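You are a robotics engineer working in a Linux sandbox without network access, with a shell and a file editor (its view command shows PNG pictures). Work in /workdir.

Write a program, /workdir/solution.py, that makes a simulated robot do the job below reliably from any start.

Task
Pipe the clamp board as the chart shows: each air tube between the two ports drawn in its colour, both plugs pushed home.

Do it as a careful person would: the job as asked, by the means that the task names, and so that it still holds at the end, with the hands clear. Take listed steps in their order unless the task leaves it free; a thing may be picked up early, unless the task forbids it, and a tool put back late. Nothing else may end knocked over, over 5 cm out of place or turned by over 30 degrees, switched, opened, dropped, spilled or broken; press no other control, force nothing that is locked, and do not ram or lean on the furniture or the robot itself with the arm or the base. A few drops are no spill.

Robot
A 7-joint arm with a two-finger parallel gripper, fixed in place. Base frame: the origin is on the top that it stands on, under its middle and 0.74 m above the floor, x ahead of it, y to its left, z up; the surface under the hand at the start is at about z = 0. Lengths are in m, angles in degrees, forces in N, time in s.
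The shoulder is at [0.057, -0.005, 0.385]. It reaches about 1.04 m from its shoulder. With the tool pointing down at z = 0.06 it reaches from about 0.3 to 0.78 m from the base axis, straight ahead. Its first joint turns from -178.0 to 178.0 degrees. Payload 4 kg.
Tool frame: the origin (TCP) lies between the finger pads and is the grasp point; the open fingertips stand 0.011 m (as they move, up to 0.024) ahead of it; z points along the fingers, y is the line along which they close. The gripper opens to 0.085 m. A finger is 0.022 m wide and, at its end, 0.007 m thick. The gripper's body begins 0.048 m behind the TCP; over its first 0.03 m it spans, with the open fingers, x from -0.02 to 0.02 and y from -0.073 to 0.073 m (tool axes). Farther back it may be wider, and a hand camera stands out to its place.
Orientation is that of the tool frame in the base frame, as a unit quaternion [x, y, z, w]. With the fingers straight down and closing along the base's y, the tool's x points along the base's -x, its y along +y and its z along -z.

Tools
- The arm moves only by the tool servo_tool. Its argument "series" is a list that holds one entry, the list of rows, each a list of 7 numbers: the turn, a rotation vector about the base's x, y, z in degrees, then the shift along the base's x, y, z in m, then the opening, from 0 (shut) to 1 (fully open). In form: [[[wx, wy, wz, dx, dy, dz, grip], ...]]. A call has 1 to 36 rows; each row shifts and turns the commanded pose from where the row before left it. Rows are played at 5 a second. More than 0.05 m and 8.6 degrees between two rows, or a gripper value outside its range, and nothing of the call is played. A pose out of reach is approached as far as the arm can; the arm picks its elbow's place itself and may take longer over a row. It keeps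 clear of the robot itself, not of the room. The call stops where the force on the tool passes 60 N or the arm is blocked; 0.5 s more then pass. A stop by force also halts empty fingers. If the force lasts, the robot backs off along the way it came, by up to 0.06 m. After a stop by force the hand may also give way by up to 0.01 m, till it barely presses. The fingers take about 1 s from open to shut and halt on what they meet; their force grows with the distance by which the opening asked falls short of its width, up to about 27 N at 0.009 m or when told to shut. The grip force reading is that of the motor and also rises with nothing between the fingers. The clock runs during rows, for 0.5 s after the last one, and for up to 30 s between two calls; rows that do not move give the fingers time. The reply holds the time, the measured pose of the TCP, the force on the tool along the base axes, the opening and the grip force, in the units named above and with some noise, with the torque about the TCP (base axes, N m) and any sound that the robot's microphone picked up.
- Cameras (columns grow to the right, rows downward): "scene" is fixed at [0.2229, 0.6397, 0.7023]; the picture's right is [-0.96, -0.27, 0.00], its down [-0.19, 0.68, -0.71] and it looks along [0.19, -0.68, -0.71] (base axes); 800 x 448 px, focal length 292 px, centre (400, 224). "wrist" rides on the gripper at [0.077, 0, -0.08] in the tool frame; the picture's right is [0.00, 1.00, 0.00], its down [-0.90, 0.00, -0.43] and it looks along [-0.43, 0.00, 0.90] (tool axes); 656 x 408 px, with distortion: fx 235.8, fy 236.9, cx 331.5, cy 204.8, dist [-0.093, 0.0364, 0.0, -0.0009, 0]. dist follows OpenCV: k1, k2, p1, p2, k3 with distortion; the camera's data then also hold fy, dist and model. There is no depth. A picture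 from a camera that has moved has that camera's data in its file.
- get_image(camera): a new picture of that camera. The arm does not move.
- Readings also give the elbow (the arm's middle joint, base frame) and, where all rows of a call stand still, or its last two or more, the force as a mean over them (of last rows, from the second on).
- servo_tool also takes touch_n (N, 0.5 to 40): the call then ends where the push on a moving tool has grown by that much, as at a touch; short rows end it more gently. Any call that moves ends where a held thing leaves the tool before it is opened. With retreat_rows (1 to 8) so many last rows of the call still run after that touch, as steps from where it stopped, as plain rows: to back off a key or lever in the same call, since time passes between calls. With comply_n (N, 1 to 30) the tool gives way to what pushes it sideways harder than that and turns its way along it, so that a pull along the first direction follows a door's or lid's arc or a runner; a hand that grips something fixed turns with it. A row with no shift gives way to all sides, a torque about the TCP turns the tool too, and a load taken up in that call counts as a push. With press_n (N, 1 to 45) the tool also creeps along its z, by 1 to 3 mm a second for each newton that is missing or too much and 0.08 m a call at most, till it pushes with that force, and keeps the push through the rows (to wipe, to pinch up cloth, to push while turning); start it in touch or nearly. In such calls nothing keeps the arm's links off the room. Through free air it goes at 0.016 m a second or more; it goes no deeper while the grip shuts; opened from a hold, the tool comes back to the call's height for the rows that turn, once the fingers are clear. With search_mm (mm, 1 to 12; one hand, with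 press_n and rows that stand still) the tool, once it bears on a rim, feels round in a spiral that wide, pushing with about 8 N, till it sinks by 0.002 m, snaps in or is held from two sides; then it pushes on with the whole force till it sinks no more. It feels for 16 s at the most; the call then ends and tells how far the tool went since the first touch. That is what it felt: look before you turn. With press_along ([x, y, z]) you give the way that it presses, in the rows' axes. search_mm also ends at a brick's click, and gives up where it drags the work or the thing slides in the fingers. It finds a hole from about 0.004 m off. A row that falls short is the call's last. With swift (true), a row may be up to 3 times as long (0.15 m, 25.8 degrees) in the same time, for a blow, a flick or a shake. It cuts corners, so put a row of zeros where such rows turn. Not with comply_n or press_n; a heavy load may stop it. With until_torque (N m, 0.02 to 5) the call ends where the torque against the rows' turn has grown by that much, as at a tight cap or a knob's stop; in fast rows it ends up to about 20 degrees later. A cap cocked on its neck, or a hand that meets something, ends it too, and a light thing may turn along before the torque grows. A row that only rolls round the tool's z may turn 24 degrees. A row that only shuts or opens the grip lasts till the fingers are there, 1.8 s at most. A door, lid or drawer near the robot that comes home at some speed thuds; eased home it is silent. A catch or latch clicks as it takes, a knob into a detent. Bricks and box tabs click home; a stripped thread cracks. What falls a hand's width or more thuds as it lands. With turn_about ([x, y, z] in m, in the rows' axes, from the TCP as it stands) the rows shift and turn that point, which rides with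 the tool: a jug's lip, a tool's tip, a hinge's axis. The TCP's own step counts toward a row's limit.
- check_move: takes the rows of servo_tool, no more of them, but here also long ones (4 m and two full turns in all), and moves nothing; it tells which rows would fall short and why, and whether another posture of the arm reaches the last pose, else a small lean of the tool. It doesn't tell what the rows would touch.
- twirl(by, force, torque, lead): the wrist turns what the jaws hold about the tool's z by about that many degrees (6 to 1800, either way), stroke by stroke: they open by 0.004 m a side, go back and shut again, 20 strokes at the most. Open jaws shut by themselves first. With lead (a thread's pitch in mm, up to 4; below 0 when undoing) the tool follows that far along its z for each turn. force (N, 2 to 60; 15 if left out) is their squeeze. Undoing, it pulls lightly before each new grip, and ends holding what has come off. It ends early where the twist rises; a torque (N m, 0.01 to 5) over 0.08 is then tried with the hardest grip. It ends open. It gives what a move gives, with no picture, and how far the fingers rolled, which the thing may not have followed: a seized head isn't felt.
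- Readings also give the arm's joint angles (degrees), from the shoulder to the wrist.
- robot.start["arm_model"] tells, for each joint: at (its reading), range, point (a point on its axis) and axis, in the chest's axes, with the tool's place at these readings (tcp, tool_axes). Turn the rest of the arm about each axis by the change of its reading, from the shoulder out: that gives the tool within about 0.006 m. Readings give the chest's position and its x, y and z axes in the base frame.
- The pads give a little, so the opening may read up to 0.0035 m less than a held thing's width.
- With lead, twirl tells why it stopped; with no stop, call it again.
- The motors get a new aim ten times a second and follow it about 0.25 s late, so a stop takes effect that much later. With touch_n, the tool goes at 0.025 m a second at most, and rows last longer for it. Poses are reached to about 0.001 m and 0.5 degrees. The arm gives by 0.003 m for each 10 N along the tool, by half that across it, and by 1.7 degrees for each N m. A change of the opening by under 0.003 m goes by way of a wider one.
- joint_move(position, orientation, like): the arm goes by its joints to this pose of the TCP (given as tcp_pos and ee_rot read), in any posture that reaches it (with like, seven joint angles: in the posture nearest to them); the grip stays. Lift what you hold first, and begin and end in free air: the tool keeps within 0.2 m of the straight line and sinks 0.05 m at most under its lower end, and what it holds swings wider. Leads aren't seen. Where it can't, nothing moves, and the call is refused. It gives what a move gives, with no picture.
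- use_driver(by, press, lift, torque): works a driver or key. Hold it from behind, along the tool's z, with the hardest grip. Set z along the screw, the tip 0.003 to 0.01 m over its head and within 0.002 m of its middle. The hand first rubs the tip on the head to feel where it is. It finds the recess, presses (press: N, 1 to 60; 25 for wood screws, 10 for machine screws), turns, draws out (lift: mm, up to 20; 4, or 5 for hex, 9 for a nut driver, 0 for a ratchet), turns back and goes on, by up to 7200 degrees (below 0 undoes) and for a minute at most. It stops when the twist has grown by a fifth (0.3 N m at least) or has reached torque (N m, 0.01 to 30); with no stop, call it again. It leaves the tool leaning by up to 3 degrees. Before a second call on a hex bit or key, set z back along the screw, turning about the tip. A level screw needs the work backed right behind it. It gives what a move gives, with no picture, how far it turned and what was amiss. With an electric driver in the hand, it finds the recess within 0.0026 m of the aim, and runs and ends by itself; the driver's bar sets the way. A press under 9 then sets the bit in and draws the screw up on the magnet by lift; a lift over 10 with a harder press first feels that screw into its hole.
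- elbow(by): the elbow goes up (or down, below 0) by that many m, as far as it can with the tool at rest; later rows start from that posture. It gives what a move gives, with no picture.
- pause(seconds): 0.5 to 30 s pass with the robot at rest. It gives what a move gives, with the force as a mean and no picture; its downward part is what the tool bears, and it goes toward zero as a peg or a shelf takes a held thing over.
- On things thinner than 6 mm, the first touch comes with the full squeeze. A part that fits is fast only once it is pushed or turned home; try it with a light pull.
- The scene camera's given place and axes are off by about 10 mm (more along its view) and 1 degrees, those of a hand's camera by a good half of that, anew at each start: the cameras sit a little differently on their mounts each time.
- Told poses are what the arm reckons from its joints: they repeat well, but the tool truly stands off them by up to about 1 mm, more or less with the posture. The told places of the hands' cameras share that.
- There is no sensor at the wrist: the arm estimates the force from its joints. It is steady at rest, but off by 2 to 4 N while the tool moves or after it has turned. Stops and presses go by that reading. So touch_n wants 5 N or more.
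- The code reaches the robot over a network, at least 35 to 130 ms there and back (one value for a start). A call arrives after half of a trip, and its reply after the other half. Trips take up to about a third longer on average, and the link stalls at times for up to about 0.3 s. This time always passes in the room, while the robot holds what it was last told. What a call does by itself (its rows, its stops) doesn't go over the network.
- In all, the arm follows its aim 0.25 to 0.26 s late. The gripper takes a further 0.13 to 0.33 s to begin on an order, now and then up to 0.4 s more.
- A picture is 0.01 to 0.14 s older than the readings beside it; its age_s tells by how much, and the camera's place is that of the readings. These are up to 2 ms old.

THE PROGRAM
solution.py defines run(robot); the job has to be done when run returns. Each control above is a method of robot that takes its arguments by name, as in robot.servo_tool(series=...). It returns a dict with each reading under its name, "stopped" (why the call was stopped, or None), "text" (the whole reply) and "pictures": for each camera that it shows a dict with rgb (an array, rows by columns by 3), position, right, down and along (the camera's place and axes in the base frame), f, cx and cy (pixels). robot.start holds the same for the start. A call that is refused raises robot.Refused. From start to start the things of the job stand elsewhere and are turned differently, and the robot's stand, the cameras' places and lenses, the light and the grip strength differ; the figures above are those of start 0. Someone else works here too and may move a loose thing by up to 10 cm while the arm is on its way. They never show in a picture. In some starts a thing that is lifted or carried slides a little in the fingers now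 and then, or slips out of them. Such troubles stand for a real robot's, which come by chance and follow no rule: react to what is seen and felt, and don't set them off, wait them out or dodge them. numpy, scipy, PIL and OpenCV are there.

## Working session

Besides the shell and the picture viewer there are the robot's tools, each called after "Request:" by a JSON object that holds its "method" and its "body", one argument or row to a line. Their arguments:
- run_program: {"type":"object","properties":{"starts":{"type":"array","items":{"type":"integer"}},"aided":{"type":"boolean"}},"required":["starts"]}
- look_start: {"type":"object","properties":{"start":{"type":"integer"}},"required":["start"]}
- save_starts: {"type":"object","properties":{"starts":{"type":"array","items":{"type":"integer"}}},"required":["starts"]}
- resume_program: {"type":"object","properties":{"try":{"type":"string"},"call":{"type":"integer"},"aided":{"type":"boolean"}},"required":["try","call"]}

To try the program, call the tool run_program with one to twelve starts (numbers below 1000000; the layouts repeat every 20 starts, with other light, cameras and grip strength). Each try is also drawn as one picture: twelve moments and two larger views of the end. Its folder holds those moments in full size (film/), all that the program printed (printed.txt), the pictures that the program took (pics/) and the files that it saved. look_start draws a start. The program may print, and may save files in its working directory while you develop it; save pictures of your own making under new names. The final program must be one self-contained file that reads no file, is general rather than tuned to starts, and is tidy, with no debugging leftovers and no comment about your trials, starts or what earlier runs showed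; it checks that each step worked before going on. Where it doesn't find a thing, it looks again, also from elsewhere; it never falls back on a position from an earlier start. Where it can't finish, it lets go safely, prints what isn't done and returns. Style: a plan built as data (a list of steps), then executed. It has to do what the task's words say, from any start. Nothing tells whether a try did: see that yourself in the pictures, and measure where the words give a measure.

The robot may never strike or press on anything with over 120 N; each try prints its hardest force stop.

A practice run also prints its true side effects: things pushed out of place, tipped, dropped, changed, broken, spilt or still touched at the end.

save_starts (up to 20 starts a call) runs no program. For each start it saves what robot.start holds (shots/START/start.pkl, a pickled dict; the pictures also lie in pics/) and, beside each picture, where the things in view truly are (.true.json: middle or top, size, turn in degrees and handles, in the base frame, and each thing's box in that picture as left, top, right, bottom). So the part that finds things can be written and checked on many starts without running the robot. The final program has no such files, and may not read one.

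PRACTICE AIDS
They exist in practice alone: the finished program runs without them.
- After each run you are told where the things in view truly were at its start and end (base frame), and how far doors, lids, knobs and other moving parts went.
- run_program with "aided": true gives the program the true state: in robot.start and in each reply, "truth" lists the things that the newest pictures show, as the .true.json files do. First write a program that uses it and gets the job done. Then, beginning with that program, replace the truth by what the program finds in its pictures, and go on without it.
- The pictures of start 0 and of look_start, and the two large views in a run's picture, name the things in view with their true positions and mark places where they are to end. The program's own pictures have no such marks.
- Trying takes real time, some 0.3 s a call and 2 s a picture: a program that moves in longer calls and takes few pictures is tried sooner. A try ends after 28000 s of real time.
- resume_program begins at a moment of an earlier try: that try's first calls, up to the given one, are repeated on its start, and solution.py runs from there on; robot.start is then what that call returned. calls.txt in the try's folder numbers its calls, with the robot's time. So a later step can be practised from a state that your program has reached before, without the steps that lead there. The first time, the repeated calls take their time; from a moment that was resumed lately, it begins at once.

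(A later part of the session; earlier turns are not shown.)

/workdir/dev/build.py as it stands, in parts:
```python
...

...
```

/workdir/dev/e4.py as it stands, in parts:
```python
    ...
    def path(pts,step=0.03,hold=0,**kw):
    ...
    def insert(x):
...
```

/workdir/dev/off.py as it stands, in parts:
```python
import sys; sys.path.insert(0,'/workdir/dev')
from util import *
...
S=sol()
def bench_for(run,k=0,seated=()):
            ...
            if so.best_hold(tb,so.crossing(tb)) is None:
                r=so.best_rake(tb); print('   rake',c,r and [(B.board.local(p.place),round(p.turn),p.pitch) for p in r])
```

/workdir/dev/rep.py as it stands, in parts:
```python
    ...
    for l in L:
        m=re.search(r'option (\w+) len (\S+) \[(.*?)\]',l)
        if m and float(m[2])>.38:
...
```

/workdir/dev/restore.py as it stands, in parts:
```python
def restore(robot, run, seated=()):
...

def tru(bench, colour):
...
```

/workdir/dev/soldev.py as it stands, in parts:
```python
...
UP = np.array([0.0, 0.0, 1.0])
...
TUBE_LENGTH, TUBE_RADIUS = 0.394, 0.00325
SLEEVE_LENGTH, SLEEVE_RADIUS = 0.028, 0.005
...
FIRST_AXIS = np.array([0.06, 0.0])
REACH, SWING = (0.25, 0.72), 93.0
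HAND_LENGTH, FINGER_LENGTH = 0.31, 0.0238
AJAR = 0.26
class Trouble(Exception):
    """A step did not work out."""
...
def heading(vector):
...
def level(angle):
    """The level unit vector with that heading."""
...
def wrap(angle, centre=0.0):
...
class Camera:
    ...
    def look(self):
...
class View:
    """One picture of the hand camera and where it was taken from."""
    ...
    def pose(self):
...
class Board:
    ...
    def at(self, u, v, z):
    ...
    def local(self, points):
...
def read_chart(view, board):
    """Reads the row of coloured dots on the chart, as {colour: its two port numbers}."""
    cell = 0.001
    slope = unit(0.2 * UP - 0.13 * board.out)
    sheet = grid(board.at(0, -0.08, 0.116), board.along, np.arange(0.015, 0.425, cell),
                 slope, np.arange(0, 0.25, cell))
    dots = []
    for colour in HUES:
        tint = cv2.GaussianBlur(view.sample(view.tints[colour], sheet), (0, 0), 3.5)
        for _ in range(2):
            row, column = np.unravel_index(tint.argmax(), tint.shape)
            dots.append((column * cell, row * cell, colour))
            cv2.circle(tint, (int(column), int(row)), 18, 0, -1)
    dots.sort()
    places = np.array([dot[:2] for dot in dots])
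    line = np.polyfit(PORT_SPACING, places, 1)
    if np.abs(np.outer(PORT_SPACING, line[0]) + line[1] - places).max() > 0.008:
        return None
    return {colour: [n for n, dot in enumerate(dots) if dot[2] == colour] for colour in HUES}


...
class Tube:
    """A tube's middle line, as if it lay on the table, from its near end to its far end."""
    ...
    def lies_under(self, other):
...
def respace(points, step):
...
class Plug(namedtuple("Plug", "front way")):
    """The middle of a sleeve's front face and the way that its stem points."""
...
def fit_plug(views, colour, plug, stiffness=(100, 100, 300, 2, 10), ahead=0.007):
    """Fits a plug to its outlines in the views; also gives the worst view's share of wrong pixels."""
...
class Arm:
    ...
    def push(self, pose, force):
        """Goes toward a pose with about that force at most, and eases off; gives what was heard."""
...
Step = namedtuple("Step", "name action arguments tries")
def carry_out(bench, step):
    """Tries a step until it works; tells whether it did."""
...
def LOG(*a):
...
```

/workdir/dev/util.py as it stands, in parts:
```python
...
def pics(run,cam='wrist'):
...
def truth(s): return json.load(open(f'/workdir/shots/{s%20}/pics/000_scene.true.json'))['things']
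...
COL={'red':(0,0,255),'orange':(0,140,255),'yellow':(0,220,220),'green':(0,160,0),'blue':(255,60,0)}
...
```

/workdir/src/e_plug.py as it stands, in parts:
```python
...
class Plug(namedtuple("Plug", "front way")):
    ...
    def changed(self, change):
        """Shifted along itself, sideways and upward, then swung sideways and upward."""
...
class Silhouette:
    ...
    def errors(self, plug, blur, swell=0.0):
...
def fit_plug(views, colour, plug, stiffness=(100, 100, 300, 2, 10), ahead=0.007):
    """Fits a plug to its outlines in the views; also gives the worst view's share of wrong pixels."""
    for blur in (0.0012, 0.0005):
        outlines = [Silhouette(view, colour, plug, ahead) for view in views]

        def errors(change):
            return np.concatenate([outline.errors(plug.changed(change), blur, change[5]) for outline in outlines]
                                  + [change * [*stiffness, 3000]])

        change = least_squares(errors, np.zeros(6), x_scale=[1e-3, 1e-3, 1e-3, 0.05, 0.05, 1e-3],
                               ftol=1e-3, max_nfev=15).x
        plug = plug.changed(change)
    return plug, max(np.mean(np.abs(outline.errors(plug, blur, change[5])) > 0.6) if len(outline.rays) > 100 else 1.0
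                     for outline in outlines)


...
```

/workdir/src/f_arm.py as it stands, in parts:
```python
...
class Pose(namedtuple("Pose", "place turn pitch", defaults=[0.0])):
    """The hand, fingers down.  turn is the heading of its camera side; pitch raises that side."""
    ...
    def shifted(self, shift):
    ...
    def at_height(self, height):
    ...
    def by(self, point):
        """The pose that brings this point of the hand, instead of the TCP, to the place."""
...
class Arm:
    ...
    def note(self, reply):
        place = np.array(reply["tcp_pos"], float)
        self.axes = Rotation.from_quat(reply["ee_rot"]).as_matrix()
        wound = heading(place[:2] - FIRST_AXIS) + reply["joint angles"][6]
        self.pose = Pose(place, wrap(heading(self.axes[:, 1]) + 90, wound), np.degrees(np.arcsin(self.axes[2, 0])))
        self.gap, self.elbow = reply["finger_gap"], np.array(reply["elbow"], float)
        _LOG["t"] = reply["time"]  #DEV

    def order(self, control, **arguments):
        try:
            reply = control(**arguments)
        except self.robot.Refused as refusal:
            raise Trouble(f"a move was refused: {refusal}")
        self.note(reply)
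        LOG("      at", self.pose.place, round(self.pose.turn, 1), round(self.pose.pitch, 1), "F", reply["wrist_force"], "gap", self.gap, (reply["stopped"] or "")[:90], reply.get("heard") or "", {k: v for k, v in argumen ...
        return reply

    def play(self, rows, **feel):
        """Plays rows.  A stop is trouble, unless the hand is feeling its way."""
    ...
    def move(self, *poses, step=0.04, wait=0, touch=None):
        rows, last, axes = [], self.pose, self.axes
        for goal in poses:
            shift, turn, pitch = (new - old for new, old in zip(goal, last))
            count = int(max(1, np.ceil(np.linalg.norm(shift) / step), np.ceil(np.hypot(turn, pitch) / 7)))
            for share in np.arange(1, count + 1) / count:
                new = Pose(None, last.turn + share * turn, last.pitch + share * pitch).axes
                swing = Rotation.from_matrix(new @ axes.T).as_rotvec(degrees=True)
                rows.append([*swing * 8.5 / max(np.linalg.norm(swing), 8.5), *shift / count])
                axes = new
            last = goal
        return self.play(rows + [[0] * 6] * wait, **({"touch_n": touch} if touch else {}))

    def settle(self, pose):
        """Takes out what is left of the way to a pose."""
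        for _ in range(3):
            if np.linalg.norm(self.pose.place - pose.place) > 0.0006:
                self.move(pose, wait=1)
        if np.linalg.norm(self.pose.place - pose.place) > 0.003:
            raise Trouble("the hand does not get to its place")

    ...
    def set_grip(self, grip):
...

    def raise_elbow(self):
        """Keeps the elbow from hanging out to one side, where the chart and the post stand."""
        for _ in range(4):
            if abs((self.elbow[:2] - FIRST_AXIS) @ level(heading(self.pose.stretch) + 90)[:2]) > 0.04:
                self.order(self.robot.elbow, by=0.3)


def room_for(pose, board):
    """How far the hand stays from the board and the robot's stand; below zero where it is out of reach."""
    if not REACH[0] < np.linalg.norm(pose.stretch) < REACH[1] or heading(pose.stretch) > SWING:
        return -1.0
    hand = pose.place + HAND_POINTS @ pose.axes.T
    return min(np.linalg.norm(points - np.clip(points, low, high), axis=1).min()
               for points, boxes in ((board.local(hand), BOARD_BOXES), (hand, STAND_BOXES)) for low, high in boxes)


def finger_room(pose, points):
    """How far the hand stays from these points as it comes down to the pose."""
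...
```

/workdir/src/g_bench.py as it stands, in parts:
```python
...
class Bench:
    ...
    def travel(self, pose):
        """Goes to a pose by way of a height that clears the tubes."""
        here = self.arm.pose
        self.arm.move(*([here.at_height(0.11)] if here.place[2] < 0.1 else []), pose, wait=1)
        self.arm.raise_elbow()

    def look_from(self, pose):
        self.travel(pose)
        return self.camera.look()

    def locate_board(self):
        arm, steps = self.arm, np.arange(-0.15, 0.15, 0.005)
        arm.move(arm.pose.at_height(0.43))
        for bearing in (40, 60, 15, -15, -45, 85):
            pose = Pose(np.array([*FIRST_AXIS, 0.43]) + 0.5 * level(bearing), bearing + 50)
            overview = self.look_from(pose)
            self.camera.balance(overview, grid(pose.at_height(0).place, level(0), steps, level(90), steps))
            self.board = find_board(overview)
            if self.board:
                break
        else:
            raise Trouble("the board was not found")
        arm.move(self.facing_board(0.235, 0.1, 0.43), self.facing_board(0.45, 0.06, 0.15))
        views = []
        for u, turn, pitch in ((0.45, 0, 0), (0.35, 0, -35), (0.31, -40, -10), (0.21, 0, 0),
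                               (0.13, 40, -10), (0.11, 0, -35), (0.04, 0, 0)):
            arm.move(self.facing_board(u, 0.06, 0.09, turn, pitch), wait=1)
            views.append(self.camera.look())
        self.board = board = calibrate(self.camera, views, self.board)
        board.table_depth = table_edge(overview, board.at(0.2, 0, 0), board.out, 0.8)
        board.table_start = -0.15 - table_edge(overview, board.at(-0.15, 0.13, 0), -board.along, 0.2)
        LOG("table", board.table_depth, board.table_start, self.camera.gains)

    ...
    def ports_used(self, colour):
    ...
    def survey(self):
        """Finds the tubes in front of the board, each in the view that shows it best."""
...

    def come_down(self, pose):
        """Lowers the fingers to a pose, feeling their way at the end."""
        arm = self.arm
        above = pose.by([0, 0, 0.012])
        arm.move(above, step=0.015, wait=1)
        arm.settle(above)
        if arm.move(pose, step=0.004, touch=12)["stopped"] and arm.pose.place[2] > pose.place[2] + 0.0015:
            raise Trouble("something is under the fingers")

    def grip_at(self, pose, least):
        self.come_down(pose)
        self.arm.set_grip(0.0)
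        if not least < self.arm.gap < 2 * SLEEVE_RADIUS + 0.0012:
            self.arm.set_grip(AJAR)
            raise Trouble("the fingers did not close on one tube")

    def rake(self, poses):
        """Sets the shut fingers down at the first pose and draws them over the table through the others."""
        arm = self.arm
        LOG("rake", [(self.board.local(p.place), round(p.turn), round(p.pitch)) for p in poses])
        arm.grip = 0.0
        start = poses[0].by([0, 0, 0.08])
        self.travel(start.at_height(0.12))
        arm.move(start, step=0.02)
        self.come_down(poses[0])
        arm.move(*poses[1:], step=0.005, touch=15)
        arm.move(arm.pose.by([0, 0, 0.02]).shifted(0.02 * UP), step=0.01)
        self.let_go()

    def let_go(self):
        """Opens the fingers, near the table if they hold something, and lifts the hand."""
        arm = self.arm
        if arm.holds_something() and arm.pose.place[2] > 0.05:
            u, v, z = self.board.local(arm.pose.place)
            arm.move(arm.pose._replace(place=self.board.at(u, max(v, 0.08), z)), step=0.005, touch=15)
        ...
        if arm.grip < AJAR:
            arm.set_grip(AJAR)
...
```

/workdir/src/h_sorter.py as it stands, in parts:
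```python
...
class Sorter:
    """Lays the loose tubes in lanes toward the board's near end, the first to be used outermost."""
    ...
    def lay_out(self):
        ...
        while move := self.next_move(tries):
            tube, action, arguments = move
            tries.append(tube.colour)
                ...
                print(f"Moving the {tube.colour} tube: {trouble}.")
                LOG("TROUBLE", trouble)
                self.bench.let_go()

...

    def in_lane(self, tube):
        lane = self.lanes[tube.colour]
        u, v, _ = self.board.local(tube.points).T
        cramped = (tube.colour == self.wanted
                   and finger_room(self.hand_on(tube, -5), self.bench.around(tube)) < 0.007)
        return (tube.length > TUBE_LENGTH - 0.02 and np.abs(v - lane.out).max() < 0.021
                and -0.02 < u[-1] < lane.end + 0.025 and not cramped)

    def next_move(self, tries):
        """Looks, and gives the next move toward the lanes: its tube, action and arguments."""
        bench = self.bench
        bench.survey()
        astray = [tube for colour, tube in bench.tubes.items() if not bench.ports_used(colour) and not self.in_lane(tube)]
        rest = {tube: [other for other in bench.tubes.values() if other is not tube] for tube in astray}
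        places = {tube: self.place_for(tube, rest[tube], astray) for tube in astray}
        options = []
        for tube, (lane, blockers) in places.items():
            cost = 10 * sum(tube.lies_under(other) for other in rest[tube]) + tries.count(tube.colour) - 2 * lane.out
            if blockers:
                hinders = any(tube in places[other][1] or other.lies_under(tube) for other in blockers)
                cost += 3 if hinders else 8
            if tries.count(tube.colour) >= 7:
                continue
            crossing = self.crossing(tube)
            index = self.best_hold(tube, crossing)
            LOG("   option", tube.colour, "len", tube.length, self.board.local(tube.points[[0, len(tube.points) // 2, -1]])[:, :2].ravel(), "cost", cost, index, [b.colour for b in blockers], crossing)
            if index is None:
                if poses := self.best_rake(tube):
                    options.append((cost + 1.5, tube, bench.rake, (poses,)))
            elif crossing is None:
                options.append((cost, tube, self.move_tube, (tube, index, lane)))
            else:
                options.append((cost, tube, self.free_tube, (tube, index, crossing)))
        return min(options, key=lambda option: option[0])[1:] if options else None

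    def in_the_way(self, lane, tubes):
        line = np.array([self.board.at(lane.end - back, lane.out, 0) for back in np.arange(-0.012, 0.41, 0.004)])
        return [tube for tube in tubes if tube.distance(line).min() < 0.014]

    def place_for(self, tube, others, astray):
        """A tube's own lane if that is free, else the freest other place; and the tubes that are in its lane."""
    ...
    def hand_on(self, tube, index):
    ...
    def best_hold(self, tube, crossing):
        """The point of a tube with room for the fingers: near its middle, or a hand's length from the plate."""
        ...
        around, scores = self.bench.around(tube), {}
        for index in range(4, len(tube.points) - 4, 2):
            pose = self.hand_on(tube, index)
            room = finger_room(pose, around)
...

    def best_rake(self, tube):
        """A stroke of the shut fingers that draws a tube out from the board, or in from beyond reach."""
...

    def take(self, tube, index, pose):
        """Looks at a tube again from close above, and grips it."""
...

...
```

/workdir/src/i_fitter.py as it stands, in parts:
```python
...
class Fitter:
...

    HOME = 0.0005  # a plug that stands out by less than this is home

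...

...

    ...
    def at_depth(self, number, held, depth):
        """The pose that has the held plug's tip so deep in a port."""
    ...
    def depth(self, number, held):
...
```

```bash
cd /workdir && cat > dev/ed.py <<'E'
def sub(f,a,b):
    s=open('/workdir/src/'+f).read(); assert s.count(a)==1,(f,a,s.count(a)); open('/workdir/src/'+f,'w').write(s.replace(a,b))
def between(f,a,b,new):
    s=open('/workdir/src/'+f).read(); i=s.index(a); j=s.index(b,i) if b else len(s); open('/workdir/src/'+f,'w').write(s[:i]+new+s[j:])
E
python3 - <<'E'
import sys; sys.path.insert(0,'/workdir/dev')
from ed import *
import re,glob,numpy as np
D=[]
for f in glob.glob('/workdir/runs/016_*/log.txt'):
    L=open(f).read().splitlines()
    P=lambda l:np.array(re.search(r'\[(.*?)\]',l)[1].split(),float)
    k=0
    for i,l in enumerate(L):
        if 'in hand' in l:
            j=next(j for j in range(i,len(L)) if ' depth ' in L[j] and 'snap' in L[j]); D.append([k%2,*(P(L[j-1])-P(L[i-1]))*1000]); k+=1
D=np.array(D)
for k in (0,1): print(k,D[D[:,0]==k].mean(0).round(2),D[D[:,0]==k].std(0).round(2))
sub('f_arm.py','self.gap, self.elbow = reply["finger_gap"], np.array(reply["elbow"], float)','self.gap, self.joints = reply["finger_gap"], reply["joint angles"]')
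between('f_arm.py','    def raise_elbow','\n\ndef room_for','''    def swing_to(self, pose):
        """Goes to a pose in free air with the elbow upright, away from the chart and the post."""
        bearing = heading(pose.stretch)
        try:
            self.order(self.robot.joint_move, position=pose.place.tolist(),
                       orientation=Rotation.from_matrix(pose.axes).as_quat().tolist(),
                       like=[bearing, 30.0, 0.0, 85.0, 0.0, 70.0, float(pose.turn - bearing)])
        except Trouble as trouble:
            print(f"Keeping the arm's posture: {trouble}.")
        self.move(pose, wait=1)

    def elbow_leans(self):
        return abs(self.joints[2]) > 25
''')
sub('f_arm.py','''        return self.play(rows + [[0] * 6] * wait, **({"touch_n": touch} if touch else {}))
''','''        reply = self.play(rows + [[0] * 6] * wait, **({"touch_n": touch} if touch else {}))
        if not touch and np.linalg.norm(self.pose.place - last.place) > 0.025:
            raise Trouble("the arm fell short")
        return reply
''')
sub('f_arm.py','"J7", reply["joint angles"][6])','"J", [round(j) for j in reply["joint angles"]])')
sub('f_arm.py','if k != "series"}','if k in ("touch_n", "search_mm", "like")}')
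between('g_bench.py','        here = self.arm.pose\n','    def look_from','''        arm = self.arm
        lift = [arm.pose.at_height(0.11)] if arm.pose.place[2] < 0.1 else []
        if arm.elbow_leans() and pose.place[2] > 0.2:
            arm.move(arm.pose.at_height(max(arm.pose.place[2], 0.24)))
            arm.swing_to(pose)
        else:
            arm.move(*lift, pose, wait=1)

''')
sub('g_bench.py','''        arm.move(arm.pose.at_height(0.43))
''','''        arm.grip = 1.0
        arm.move(arm.pose.at_height(0.46))
''')
sub('g_bench.py','''FIRST_AXIS, 0.43]) + 0.5 * level(bearing), bearing + 50)
            overview = self.look_from(pose)
''','''FIRST_AXIS, 0.44]) + 0.5 * level(bearing), bearing + 50)
            arm.swing_to(pose)
            overview = self.camera.look()
''')
between('g_bench.py','    def come_down','    def let_go','''    def come_down(self, pose):
        """Lowers the fingers to a pose, feeling their way at the end; gives how far short they stopped."""
        arm = self.arm
        above = pose.by([0, 0, 0.012])
        arm.move(above, step=0.015, wait=1)
        arm.settle(above)
        return arm.pose.place[2] - pose.place[2] if arm.move(pose, step=0.004, touch=12)["stopped"] else 0.0

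    def grip_at(self, pose, least):
        if self.come_down(pose) > 0.0015:
            raise Trouble("something is under the fingers")
        self.arm.set_grip(0.0)
        if not least < self.arm.gap < 2 * SLEEVE_RADIUS + 0.0012:
            self.arm.set_grip(AJAR)
            raise Trouble("the fingers did not close on one tube")

    def rake(self, poses):
        """Sets the shut fingers down at the first pose and draws them over the table through the others."""
        arm = self.arm
        LOG("rake", [(self.board.local(p.place), round(p.turn), round(p.pitch)) for p in poses])
        arm.grip = 0.0
        start = poses[0].by([0, 0, 0.08])
        self.travel(start.at_height(0.12))
        arm.move(start, step=0.02)
        self.come_down(poses[0])
        arm.move(*poses[1:], step=0.005, touch=20)
        arm.move(arm.pose.by([0, 0, 0.02]).shifted(0.02 * UP), step=0.01)
        self.let_go()

''')
sub('e_plug.py','outline.errors(plug, blur, change[5])) > 0.6) if len(outline.rays) > 100 else 1.0\n                     for outline in outlines)','outline.errors(plug, blur, swell)) > 0.6) if len(outline.rays) > 100 else 1.0\n                     for outline in outlines)')
sub('e_plug.py','''        plug = plug.changed(change)
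    return''','''        plug = plug.changed(change)
    swell = np.clip(change[5], -0.0007, 0.0007)
    return''')
between('h_sorter.py','    def in_lane','    def in_the_way','''    def in_lane(self, tube):
        lane = self.lanes[tube.colour]
        u, v, _ = self.board.local(tube.points).T
        return tube.length > TUBE_LENGTH - 0.02 and np.abs(v - lane.out).max() < 0.021 and -0.02 < u[-1] < lane.end + 0.025

    def is_cramped(self, tube):
        """Whether other tubes lie too near where this one will next be gripped."""
        index = -5 if tube.colour == self.wanted else len(tube.points) // 2
        return finger_room(self.hand_on(tube, index), self.bench.around(tube)) < 0.006

    def next_move(self, tries):
        """Looks, and gives the cheapest move toward the lanes; None if none is left."""
        bench = self.bench
        bench.survey()
        loose = [tube for colour, tube in bench.tubes.items() if not bench.ports_used(colour)]
        astray = [tube for tube in loose if not self.in_lane(tube)] or [tube for tube in loose if self.is_cramped(tube)]
        rest = {tube: [other for other in bench.tubes.values() if other is not tube] for tube in astray}
        places = {tube: self.place_for(tube, rest[tube], astray) for tube in astray}
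        moves = []
        for tube, (lane, blockers) in places.items():
            cost = 10 * sum(tube.lies_under(other) for other in rest[tube]) + tries.count(tube.colour) - 2 * lane.out
            if self.in_lane(tube):
                cost -= 40 * abs(self.board.local(tube.points)[:, 1].mean() - lane.out)
            if blockers:
                hinders = any(tube in places[other][1] or other.lies_under(tube) for other in blockers)
            move = self.move_for(tube, lane, 0 if not blockers else 3 if hinders else 8)
            LOG("   option", tube.colour, "len", tube.length, self.board.local(tube.points[[0, len(tube.points) // 2, -1]])[:, :2].ravel(), "cost", cost, move and (move.cost, move.action.__name__), [b.colour for b in blockers])
            if move and tries.count(tube.colour) < (3 if self.in_lane(tube) else 8):
                moves.append(move._replace(cost=move.cost + cost))
        return min(moves, key=lambda move: move.cost, default=None)

    def move_for(self, tube, lane, lane_cost):
        crossing = self.crossing(tube)
        index = self.best_hold(tube, crossing)
        if index is None:
            return self.best_rake(tube)
        if crossing is not None:
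            return Move(0, tube.colour, self.free_tube, (tube, index, crossing))
        return Move(lane_cost, tube.colour, self.move_tube, (tube, index, lane))

''')
between('h_sorter.py','            tube, action, arguments = move','                LOG("TROUBLE"','''            tries.append(move.colour)
            try:
                move.action(*move.arguments)
            except Trouble as trouble:
                print(f"Moving the {move.colour} tube: {trouble}.")
''')
sub('h_sorter.py','and v\n\n\nclass','and v\nMove = namedtuple("Move", "cost colour action arguments")\n\n\nclass')
sub('h_sorter.py','''            if blockers:
                hinders = any(tube in places[other][1] or other.lies_under(tube) for other in blockers)
''','''            hinders = any(tube in places[other][1] or other.lies_under(tube) for other in blockers)
''')
sub('h_sorter.py','range(4, len(tube.points) - 4, 2):\n            pose = self.hand_on','range(2, len(tube.points) - 2, 2):\n            pose = self.hand_on')
between('h_sorter.py','    def best_rake','    def take','''    def strokes_at(self, point):
        """Heading, length and hand's pitch of the strokes that may bring a tube at that point into the open."""
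        board = self.board
        stretch, v = point[:2] - FIRST_AXIS, board.local(point)[1]
        if np.linalg.norm(stretch) > REACH[1] - 0.01:
            inward = heading(board.at(0.2, 0.11, 0) - point)
            return [(angle, 0.09, pitch) for angle in (inward, heading(-stretch)) for pitch in (15, 25, 35)]
        strokes = [(board.angle - 90, 0.035, 35)] if v > 0.11 else []
        if v < board.table_depth - 0.07:
            strokes += [(board.angle + 90, max(0.09 - v, 0.035), pitch) for pitch in (-15, -25, -35)]
        return strokes

    def best_rake(self, tube):
        """The move that draws a tube from the board, from a neighbour or from beyond reach, with the shut fingers."""
        board, around, options = self.board, self.bench.around(tube), []
        neighbours = cKDTree(around[:, :2])
        for index in range(4, len(tube.points) - 4):
            point = np.array([*tube.points[index, :2], board.origin[2] + 0.0005])
            for angle, length, pitch in self.strokes_at(point):
                way, corner = level(angle), [-0.011 * np.sign(pitch), 0, FINGER_LENGTH]
                slant = abs(tube.tangents[index] @ way)
                behind = min(0.009 + 0.012 * slant, neighbours.query(point[:2])[0] / 2)
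                start = Pose(point - behind * way, wrap(angle - 180 * (pitch > 0), board.angle + 45), pitch)
                end = Pose(point + (length - 0.006) * way + 0.0005 * UP, start.turn, max(pitch, -10))
                poses = [start.by(corner), end.by(corner)]
                if slant > 0.75 or min(room_for(pose, board) for pose in poses) < 0.003:
                    continue
                room = finger_room(poses[0], around)
                if room > 0.004 or abs(pitch) == 35:
                    track = point + np.linspace(0.012, length + 0.02, 12)[:, None] * way
                    cost = -1 if neighbours.query(track[:, :2])[0].min() > 0.012 else 1.5
                    options.append((cost - 15 * min(room, 0.01) + abs(index * Tube.STEP - tube.length / 2) + abs(pitch) / 1000,
                                    Move(cost, tube.colour, self.bench.rake, (poses,))))
        return min(options, key=lambda option: option[0])[1] if options else None

''')
sub('j_plan.py','for _ in range(3):','for _ in range(2):')
E
python3 dev/off.py 016_start34:0 016_start34:318 016_start24:0 016_start24:200 009_start17:0 016_start20:0| cut -c1-150 | grep -v "option.*move_tube"
cat > dev/cover.py <<'E'
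import sys; sys.path.insert(0,'/workdir/dev')
from off import *
B=bench_for('016_start34'); so=S.Sorter(B); B.loops=np.empty((0,3)); rng=np.random.default_rng(0); n=0; bad=[]
while n<250:
    T=truth(rng.integers(20)); c=rng.choice(list(COL))
    P=sorted(t['centre'][:2] for t in T if t['name']==c+' tube plug'); m=[t['centre'][:2] for t in T if t['name']==c+' air tube']
    if len(P)<2: continue
    A=np.array([P[0],m[0],P[1]]); A[[0,2]]+=(A[[0,2]]-A[1])*.055; A=np.c_[A,[.004]*3]+rng.uniform(.03,.1)*S.level(rng.uniform(0,360))
    pts=S.respace(A,.004); L=B.board.local(pts)
    if L[:,1].max()>.25 or ((L[:,1]<-.012)&(L[:,0]<.52)).any(): continue
    n+=1; t=S.Tube(c,pts[L[:,1]>-.05],None); B.tubes={c:t}
    if so.move_for(t,so.lanes[c],0) is None: bad.append(L[[0,50,-1],:2].ravel())
print(len(bad),'of',n); print(np.array(bad).round(3))
E
python3 dev/cover.py
```

```text
0 [  0.     0.1  -19.28  -0.05] [0.   0.46 0.62 0.55]
1 [  1.     0.04 -19.55  -0.12] [0.   0.48 0.67 0.54]
   0.0    option yellow len 0.4 [-0.1765  0.0034  0.0224 -0.0044  0.2211  0.0034] cost -0.2977 (-1, 'rake') ['red']
2 of 250
[[ 0.117  0.009  0.316 -0.003  0.511 -0.005]
 [ 0.258  0.003  0.458  0.006  0.653  0.019]]Traceback (most recent call last):
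  File "/workdir/dev/off.py", line 18, in <module>
    print(run,m and (m[0].colour,m[1].__name__),round(time.time()-t,1))
                     ^^^^^^^^^^^
AttributeError: 'numpy.float64' object has no attribute 'colour'
```

```bash
cd /workdir && python3 - <<'E'
s=open('dev/off.py').read()
s=s.replace("(m[0].colour,m[1].__name__)","(m.colour,m.action.__name__)").replace("r and [(B.board.local(p.place),round(p.turn),p.pitch) for p in r]","r and [r.cost]+[(B.board.local(p.place),round(p.turn),p.pitch) for p in r.arguments[0]]")
open('dev/off.py','w').write(s)
E
python3 dev/off.py 016_start34:0 016_start34:318 016_start24:0 016_start24:200 009_start17:0 016_start20:0| cut -c1-150 | grep -v "option.*"; awk '$2>340 && $2<352' runs/016_start34/calls.txt; python3 - <<'E'
import sys; sys.path.insert(0,'/workdir/dev')
from off import *
S.LOG=lambda *a:None
for run in ('016_start24','016_start34','016_start31','016_start20'):
    B=bench_for(run); P=[p for p in pics(run) if abs(p['position'][2]-.211)<.004 and abs(p['position'][1]-.3245)<.004][-4:]; o=[]
    for p,ns in zip(P,((0,1),(2,3,4,5),(6,7),(8,9))):
        v=S.View(p,B.camera)
        for n in ns:
            c=[c for c in B.chart if n in B.chart[c]][0]; port=B.board.ports[n]; out=B.board.out
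            pl,w=S.fit_plug([v],c,S.Plug(port+.002*out,-out),(100,3000,1e5,100,1e4),0.0)
            o.append((n,round(float((pl.front-port)@out*1000),1),round(float(w),3)))
    print(run,o)
E
```

```text
016_start34 ('yellow', 'rake') 0.4
   rake yellow [-1, (array([-0.0612, -0.0074,  0.0263]), 90, -35), (array([-0.0612,  0.0773,  0.0263]), 90, -10)]
016_start34 ('yellow', 'move_tube') 0.3
   rake orange [1.5, (array([-0.1594,  0.0821,  0.0263]), 90, -15), (array([-0.1594,  0.1168,  0.0263]), 90, -10)]
   rake blue [1.5, (array([-0.1337,  0.1074,  0.0263]), 90, -35), (array([-0.1337,  0.1312,  0.0263]), 90, -10)]
016_start24 ('yellow', 'move_tube') 0.4
   rake orange [1.5, (array([0.38  , 0.011 , 0.0263]), 90, -35), (array([0.38  , 0.0773, 0.0263]), 90, -10)]
016_start24 ('yellow', 'move_tube') 0.3
   rake orange [-1, (array([0.4227, 0.0205, 0.0263]), 90, -15), (array([0.4227, 0.0773, 0.0263]), 90, -10)]
009_start17 ('green', 'rake') 0.5
   rake yellow [1.5, (array([0.1915, 0.0091, 0.0263]), 90, -35), (array([0.1915, 0.0773, 0.0263]), 90, -10)]
   rake green [-1, (array([0.4432, 0.1706, 0.0263]), 14, 15), (array([0.3467, 0.1465, 0.0268]), 14, 15)]
016_start20 ('orange', 'rake') 0.5
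   rake orange [-1, (array([0.4475, 0.1562, 0.0263]), 11, 15), (array([0.3523, 0.1384, 0.0268]), 11, 15)]
198 341.1 s servo_tool
199 344.6 s servo_tool
200 344.6 s get_image
201 347.5 s servo_tool
202 347.6 s get_image
203 348.9 s servo_tool
204 349.0 s get_image
016_start24 [(0, 2.0, 0.38), (1, -1.3, 0.001), (2, -0.2, 0.375), (3, -1.8, 0.009), (4, -1.2, 0.001), (5, -2.0, 0.004), (6, -2.3, 0.003), (7, -1.1, 0.002), (8, -1.1, 0.001), (9, -0.6, 0.001)]
016_start34 [(0, 2.2, 0.385), (1, 0.8, 0.378), (2, 0.7, 0.38), (3, -12.6, 0.318), (4, -1.5, 0.0), (5, -1.2, 0.0), (6, -1.4, 0.001), (7, -1.1, 0.002), (8, -1.2, 0.0), (9, -1.0, 0.002)]
016_start31 [(0, -0.6, 0.003), (1, -0.8, 0.003), (2, -1.5, 0.002), (3, -2.1, 0.006), (4, -1.8, 0.001), (5, -1.7, 0.001), (6, -1.6, 0.001), (7, -1.3, 0.0), (8, -1.5, 0.0), (9, -1.1, 0.006)]
016_start20 [(0, -1.0, 0.003), (1, -1.5, 0.002), (2, -0.9, 0.001), (3, -1.6, 0.007), (4, -1.4, 0.0), (5, -1.3, 0.0), (6, -1.4, 0.001), (7, -1.3, 0.001), (8, -1.6, 0.0), (9, -1.1, 0.001)]
```

```bash
cd /workdir && python3 - <<'E'
import sys; sys.path.insert(0,'/workdir/dev')
from ed import *
between('h_sorter.py','    def in_lane','    def move_for','''    def lies_well(self, tube):
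        """Whether a tube is in its lane, with room at its far plug if it is the next to be used."""
        lane = self.lanes[tube.colour]
        u, v, _ = self.board.local(tube.points).T
        if tube.colour == self.wanted and finger_room(self.hand_on(tube, -5), self.bench.around(tube)) < 0.007:
            return False
        return (tube.length > TUBE_LENGTH - 0.02 and np.abs(v - lane.out).max() < 0.021
                and -0.02 < u[-1] < lane.end + 0.025)

    def next_move(self, tries):
        """Looks, and gives the cheapest move toward the lanes; None if none is left."""
        bench = self.bench
        bench.survey()
        astray = [tube for colour, tube in bench.tubes.items() if not bench.ports_used(colour) and not self.lies_well(tube)]
        rest = {tube: [other for other in bench.tubes.values() if other is not tube] for tube in astray}
        places = {tube: self.place_for(tube, rest[tube], astray) for tube in astray}
        moves = []
        for tube, (lane, blockers) in places.items():
            cost = 10 * sum(tube.lies_under(other) for other in rest[tube]) + tries.count(tube.colour) - 2 * lane.out
            hinders = any(tube in places[other][1] or other.lies_under(tube) for other in blockers)
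            move = self.move_for(tube, lane, 0 if not blockers else 3 if hinders else 8)
            LOG("   option", tube.colour, "len", tube.length, self.board.local(tube.points[[0, len(tube.points) // 2, -1]])[:, :2].ravel(), "cost", cost, move and (move.cost, move.action.__name__), [b.colour for b in blockers])
            if move and tries.count(tube.colour) < 8:
                moves.append(move._replace(cost=move.cost + cost))
        return min(moves, key=lambda move: move.cost, default=None)

''')
sub('h_sorter.py','''[(board.angle - 90, 0.035, 35)] if v > 0.11 else []
        if v < board.table_depth - 0.07:
            strokes += [(board.angle + 90, max(0.09 - v, 0.035), pitch)''','''[(board.angle - 90, 0.027, 35)] if v > 0.085 else []
        if v < board.table_depth - 0.045:
            strokes += [(board.angle + 90, max(0.09 - v, 0.027), pitch)''')
sub('h_sorter.py','''                    cost = -1 if neighbours.query(track[:, :2])[0].min() > 0.012 else 1.5
''','''                    met = neighbours.query(track[:, :2])[0] < 0.012
                    cost = 4 if met[0] else 1.5 if met.any() else -1
''')
sub('i_fitter.py','HOME = 0.0005','HOME = 0.001')
E
grep -n "PLUG IN blue 3" runs/016_start34/log.txt | head -1; awk '$2>660 && $2<667' runs/016_start34/calls.txt; grep -E "depth|plug " runs/008_start5/log.txt | head -5;  sed -n '180,215p' runs/008_start5/calls.txt | awk '{printf "%s:%s:%s ",$1,$2,substr($4,1,1)}'
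cat > dev/x5.py <<'E'
def run(robot):
    if robot.start["time"] > 600:
        bench, sorter, fitter = restore(robot, "016_start34", (4, 5, 6, 7, 8, 9)); arm = bench.arm
        real = fitter.push_home
        def half(number, held):
            fitter.push_home = real
            print(arm.push(fitter.at_depth(number, held, 0.013), 15), fitter.depth(number, held))
        fitter.push_home = half
        carry_out(bench, Step("x", fitter.plug_in, ("blue", 3), 4))
    else:
        bench, sorter, fitter = restore(robot, "008_start5", (9,))
        bench.let_go()
        print(tru(bench, "yellow"))
        carry_out(bench, Step("x", fitter.plug_in, ("yellow", 7), 2))
E
python3 dev/build.py dev/x5.py
```

```text
424: 662.4 PLUG IN blue 3
422 661.2 s servo_tool
423 662.4 s servo_tool
424 662.5 s get_image
425 664.5 s servo_tool
426 665.7 s elbow
427 665.8 s get_image
 232.9 plug yellow [0.4088 0.2816 0.0048] [ 0.9916 -0.1294 -0.0005] 0.0
 234.4 plug yellow [0.4087 0.2819 0.0054] [ 0.9913 -0.1303 -0.0193] 0.0
 254.9 depth 0.0064
 257.5 depth 0.014 snap
 273.1 plug yellow [0.6858 0.4811 0.0561] [-0.2168  0.9598  0.1783] 0.0638
180:252.0:s 181:253.0:s 182:253.1:g 183:254.9:s 184:257.5:s 185:259.1:s 186:260.2:s 187:261.4:s 188:261.5:g 189:263.5:s 190:263.6:g 191:266.5:s 192:266.6:g 193:271.9:s 194:272.0:g 195:273.1:s 196:273.1:g 197:275.0:s 198:275.1:g 199:277.3:s 200:278.5:s 201:279.7:s 202:280.9:s 203:282.0:s 204:283.5:s 205:289.1:s 206:289.2:g 207:292.2:s 208:292.3:g 209:297.2:s 210:297.3:g 211:298.5:s 212:298.6:g 213:300.1:s 214:300.1:g 215:302.0:s 
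```

```bash
cd /workdir && ls && wc -l src/* && cat dev/x5.py && cat dev/build.py && cat dev/restore.py
```

```text
dev
pics
runs
shots
solution.py
src
src_old1
start0
v
   74 src/a_head.py
   81 src/b_camera.py
  130 src/c_board.py
   96 src/d_tubes.py
   82 src/e_plug.py
  131 src/f_arm.py
  130 src/g_bench.py
  228 src/h_sorter.py
  175 src/i_fitter.py
   47 src/j_plan.py
 1174 total
def run(robot):
    if robot.start["time"] > 600:
        bench, sorter, fitter = restore(robot, "016_start34", (4, 5, 6, 7, 8, 9)); arm = bench.arm
        real = fitter.push_home
        def half(number, held):
            fitter.push_home = real
            print(arm.push(fitter.at_depth(number, held, 0.013), 15), fitter.depth(number, held))
        fitter.push_home = half
        carry_out(bench, Step("x", fitter.plug_in, ("blue", 3), 4))
    else:
        bench, sorter, fitter = restore(robot, "008_start5", (9,))
        bench.let_go()
        print(tru(bench, "yellow"))
        carry_out(bench, Step("x", fitter.plug_in, ("yellow", 7), 2))
import glob,sys,re
def build(final=False,extra=None,out='/workdir/solution.py'):
    s=''.join(open(f).read() for f in sorted(glob.glob('/workdir/src/[a-y]_*.py')))
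    if final:
        s=''.join(l for l in s.splitlines(True) if not l.lstrip().startswith('LOG(') and not l.rstrip().endswith('#DEV'))
    else:
        s+='''

np.set_printoptions(suppress=True, linewidth=220, precision=4)
_LOG = {"file": None, "t": 0}
def LOG(*a):
    import sys
    a = [round(float(x), 4) if isinstance(x, (float, np.floating)) else x for x in a]
    if _LOG["file"] is None:
        _LOG["file"] = open("log.txt", "a")
    print("%6.1f" % _LOG["t"], *a, file=_LOG["file"], flush=True)
'''
        if extra: s+='\n\n'+open('/workdir/dev/restore.py').read()+'\n\n'+open(extra).read()
    open(out,'w').write(s)
if __name__=='__main__':
    build(final='final' in sys.argv, extra=next((a for a in sys.argv[1:] if a.endswith('.py')),None))
def restore(robot, run, seated=()):
    import re, glob, json
    L = open(f"/workdir/runs/{run}/log.txt").read()
    g = np.array(re.search(r"calibrate.*\[(.*)\]", L).group(1).split(), float)
    bench = Bench(robot)
    bench.camera.mount = g[:6]
    bench.board = Board(g[6:9], np.degrees(g[9])); bench.board.table_depth = 0.26; bench.board.table_start = -0.42
    f = sorted(glob.glob(f"/workdir/runs/{run}/pics/*_wrist.png"))[1]
    d = json.load(open(f[:-4] + ".json")); d["rgb"] = cv2.imread(f)[..., ::-1]
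    steps = np.arange(-0.15, 0.15, 0.005)
    bench.camera.balance(View(d, bench.camera), grid(np.array([.44, .32, 0]), level(0), steps, level(90), steps))
    bench.chart = {'yellow': [9, 7], 'red': [8, 4], 'green': [6, 5], 'blue': [3, 1], 'orange': [2, 0]}
    bench.gaps = {n: 0.0 for n in seated}
    bench.arm.grip = 0.0 if bench.arm.gap < 0.012 else AJAR
    sorter = Sorter(bench)
    return bench, sorter, Fitter(bench, sorter)


def tru(bench, colour):
    T = bench.arm.robot.get_image(camera="scene")["truth"]
    T = T["things"] if isinstance(T, dict) else T
    return sorted(t["centre"] for t in T if t["name"] == colour + " tube plug")
```

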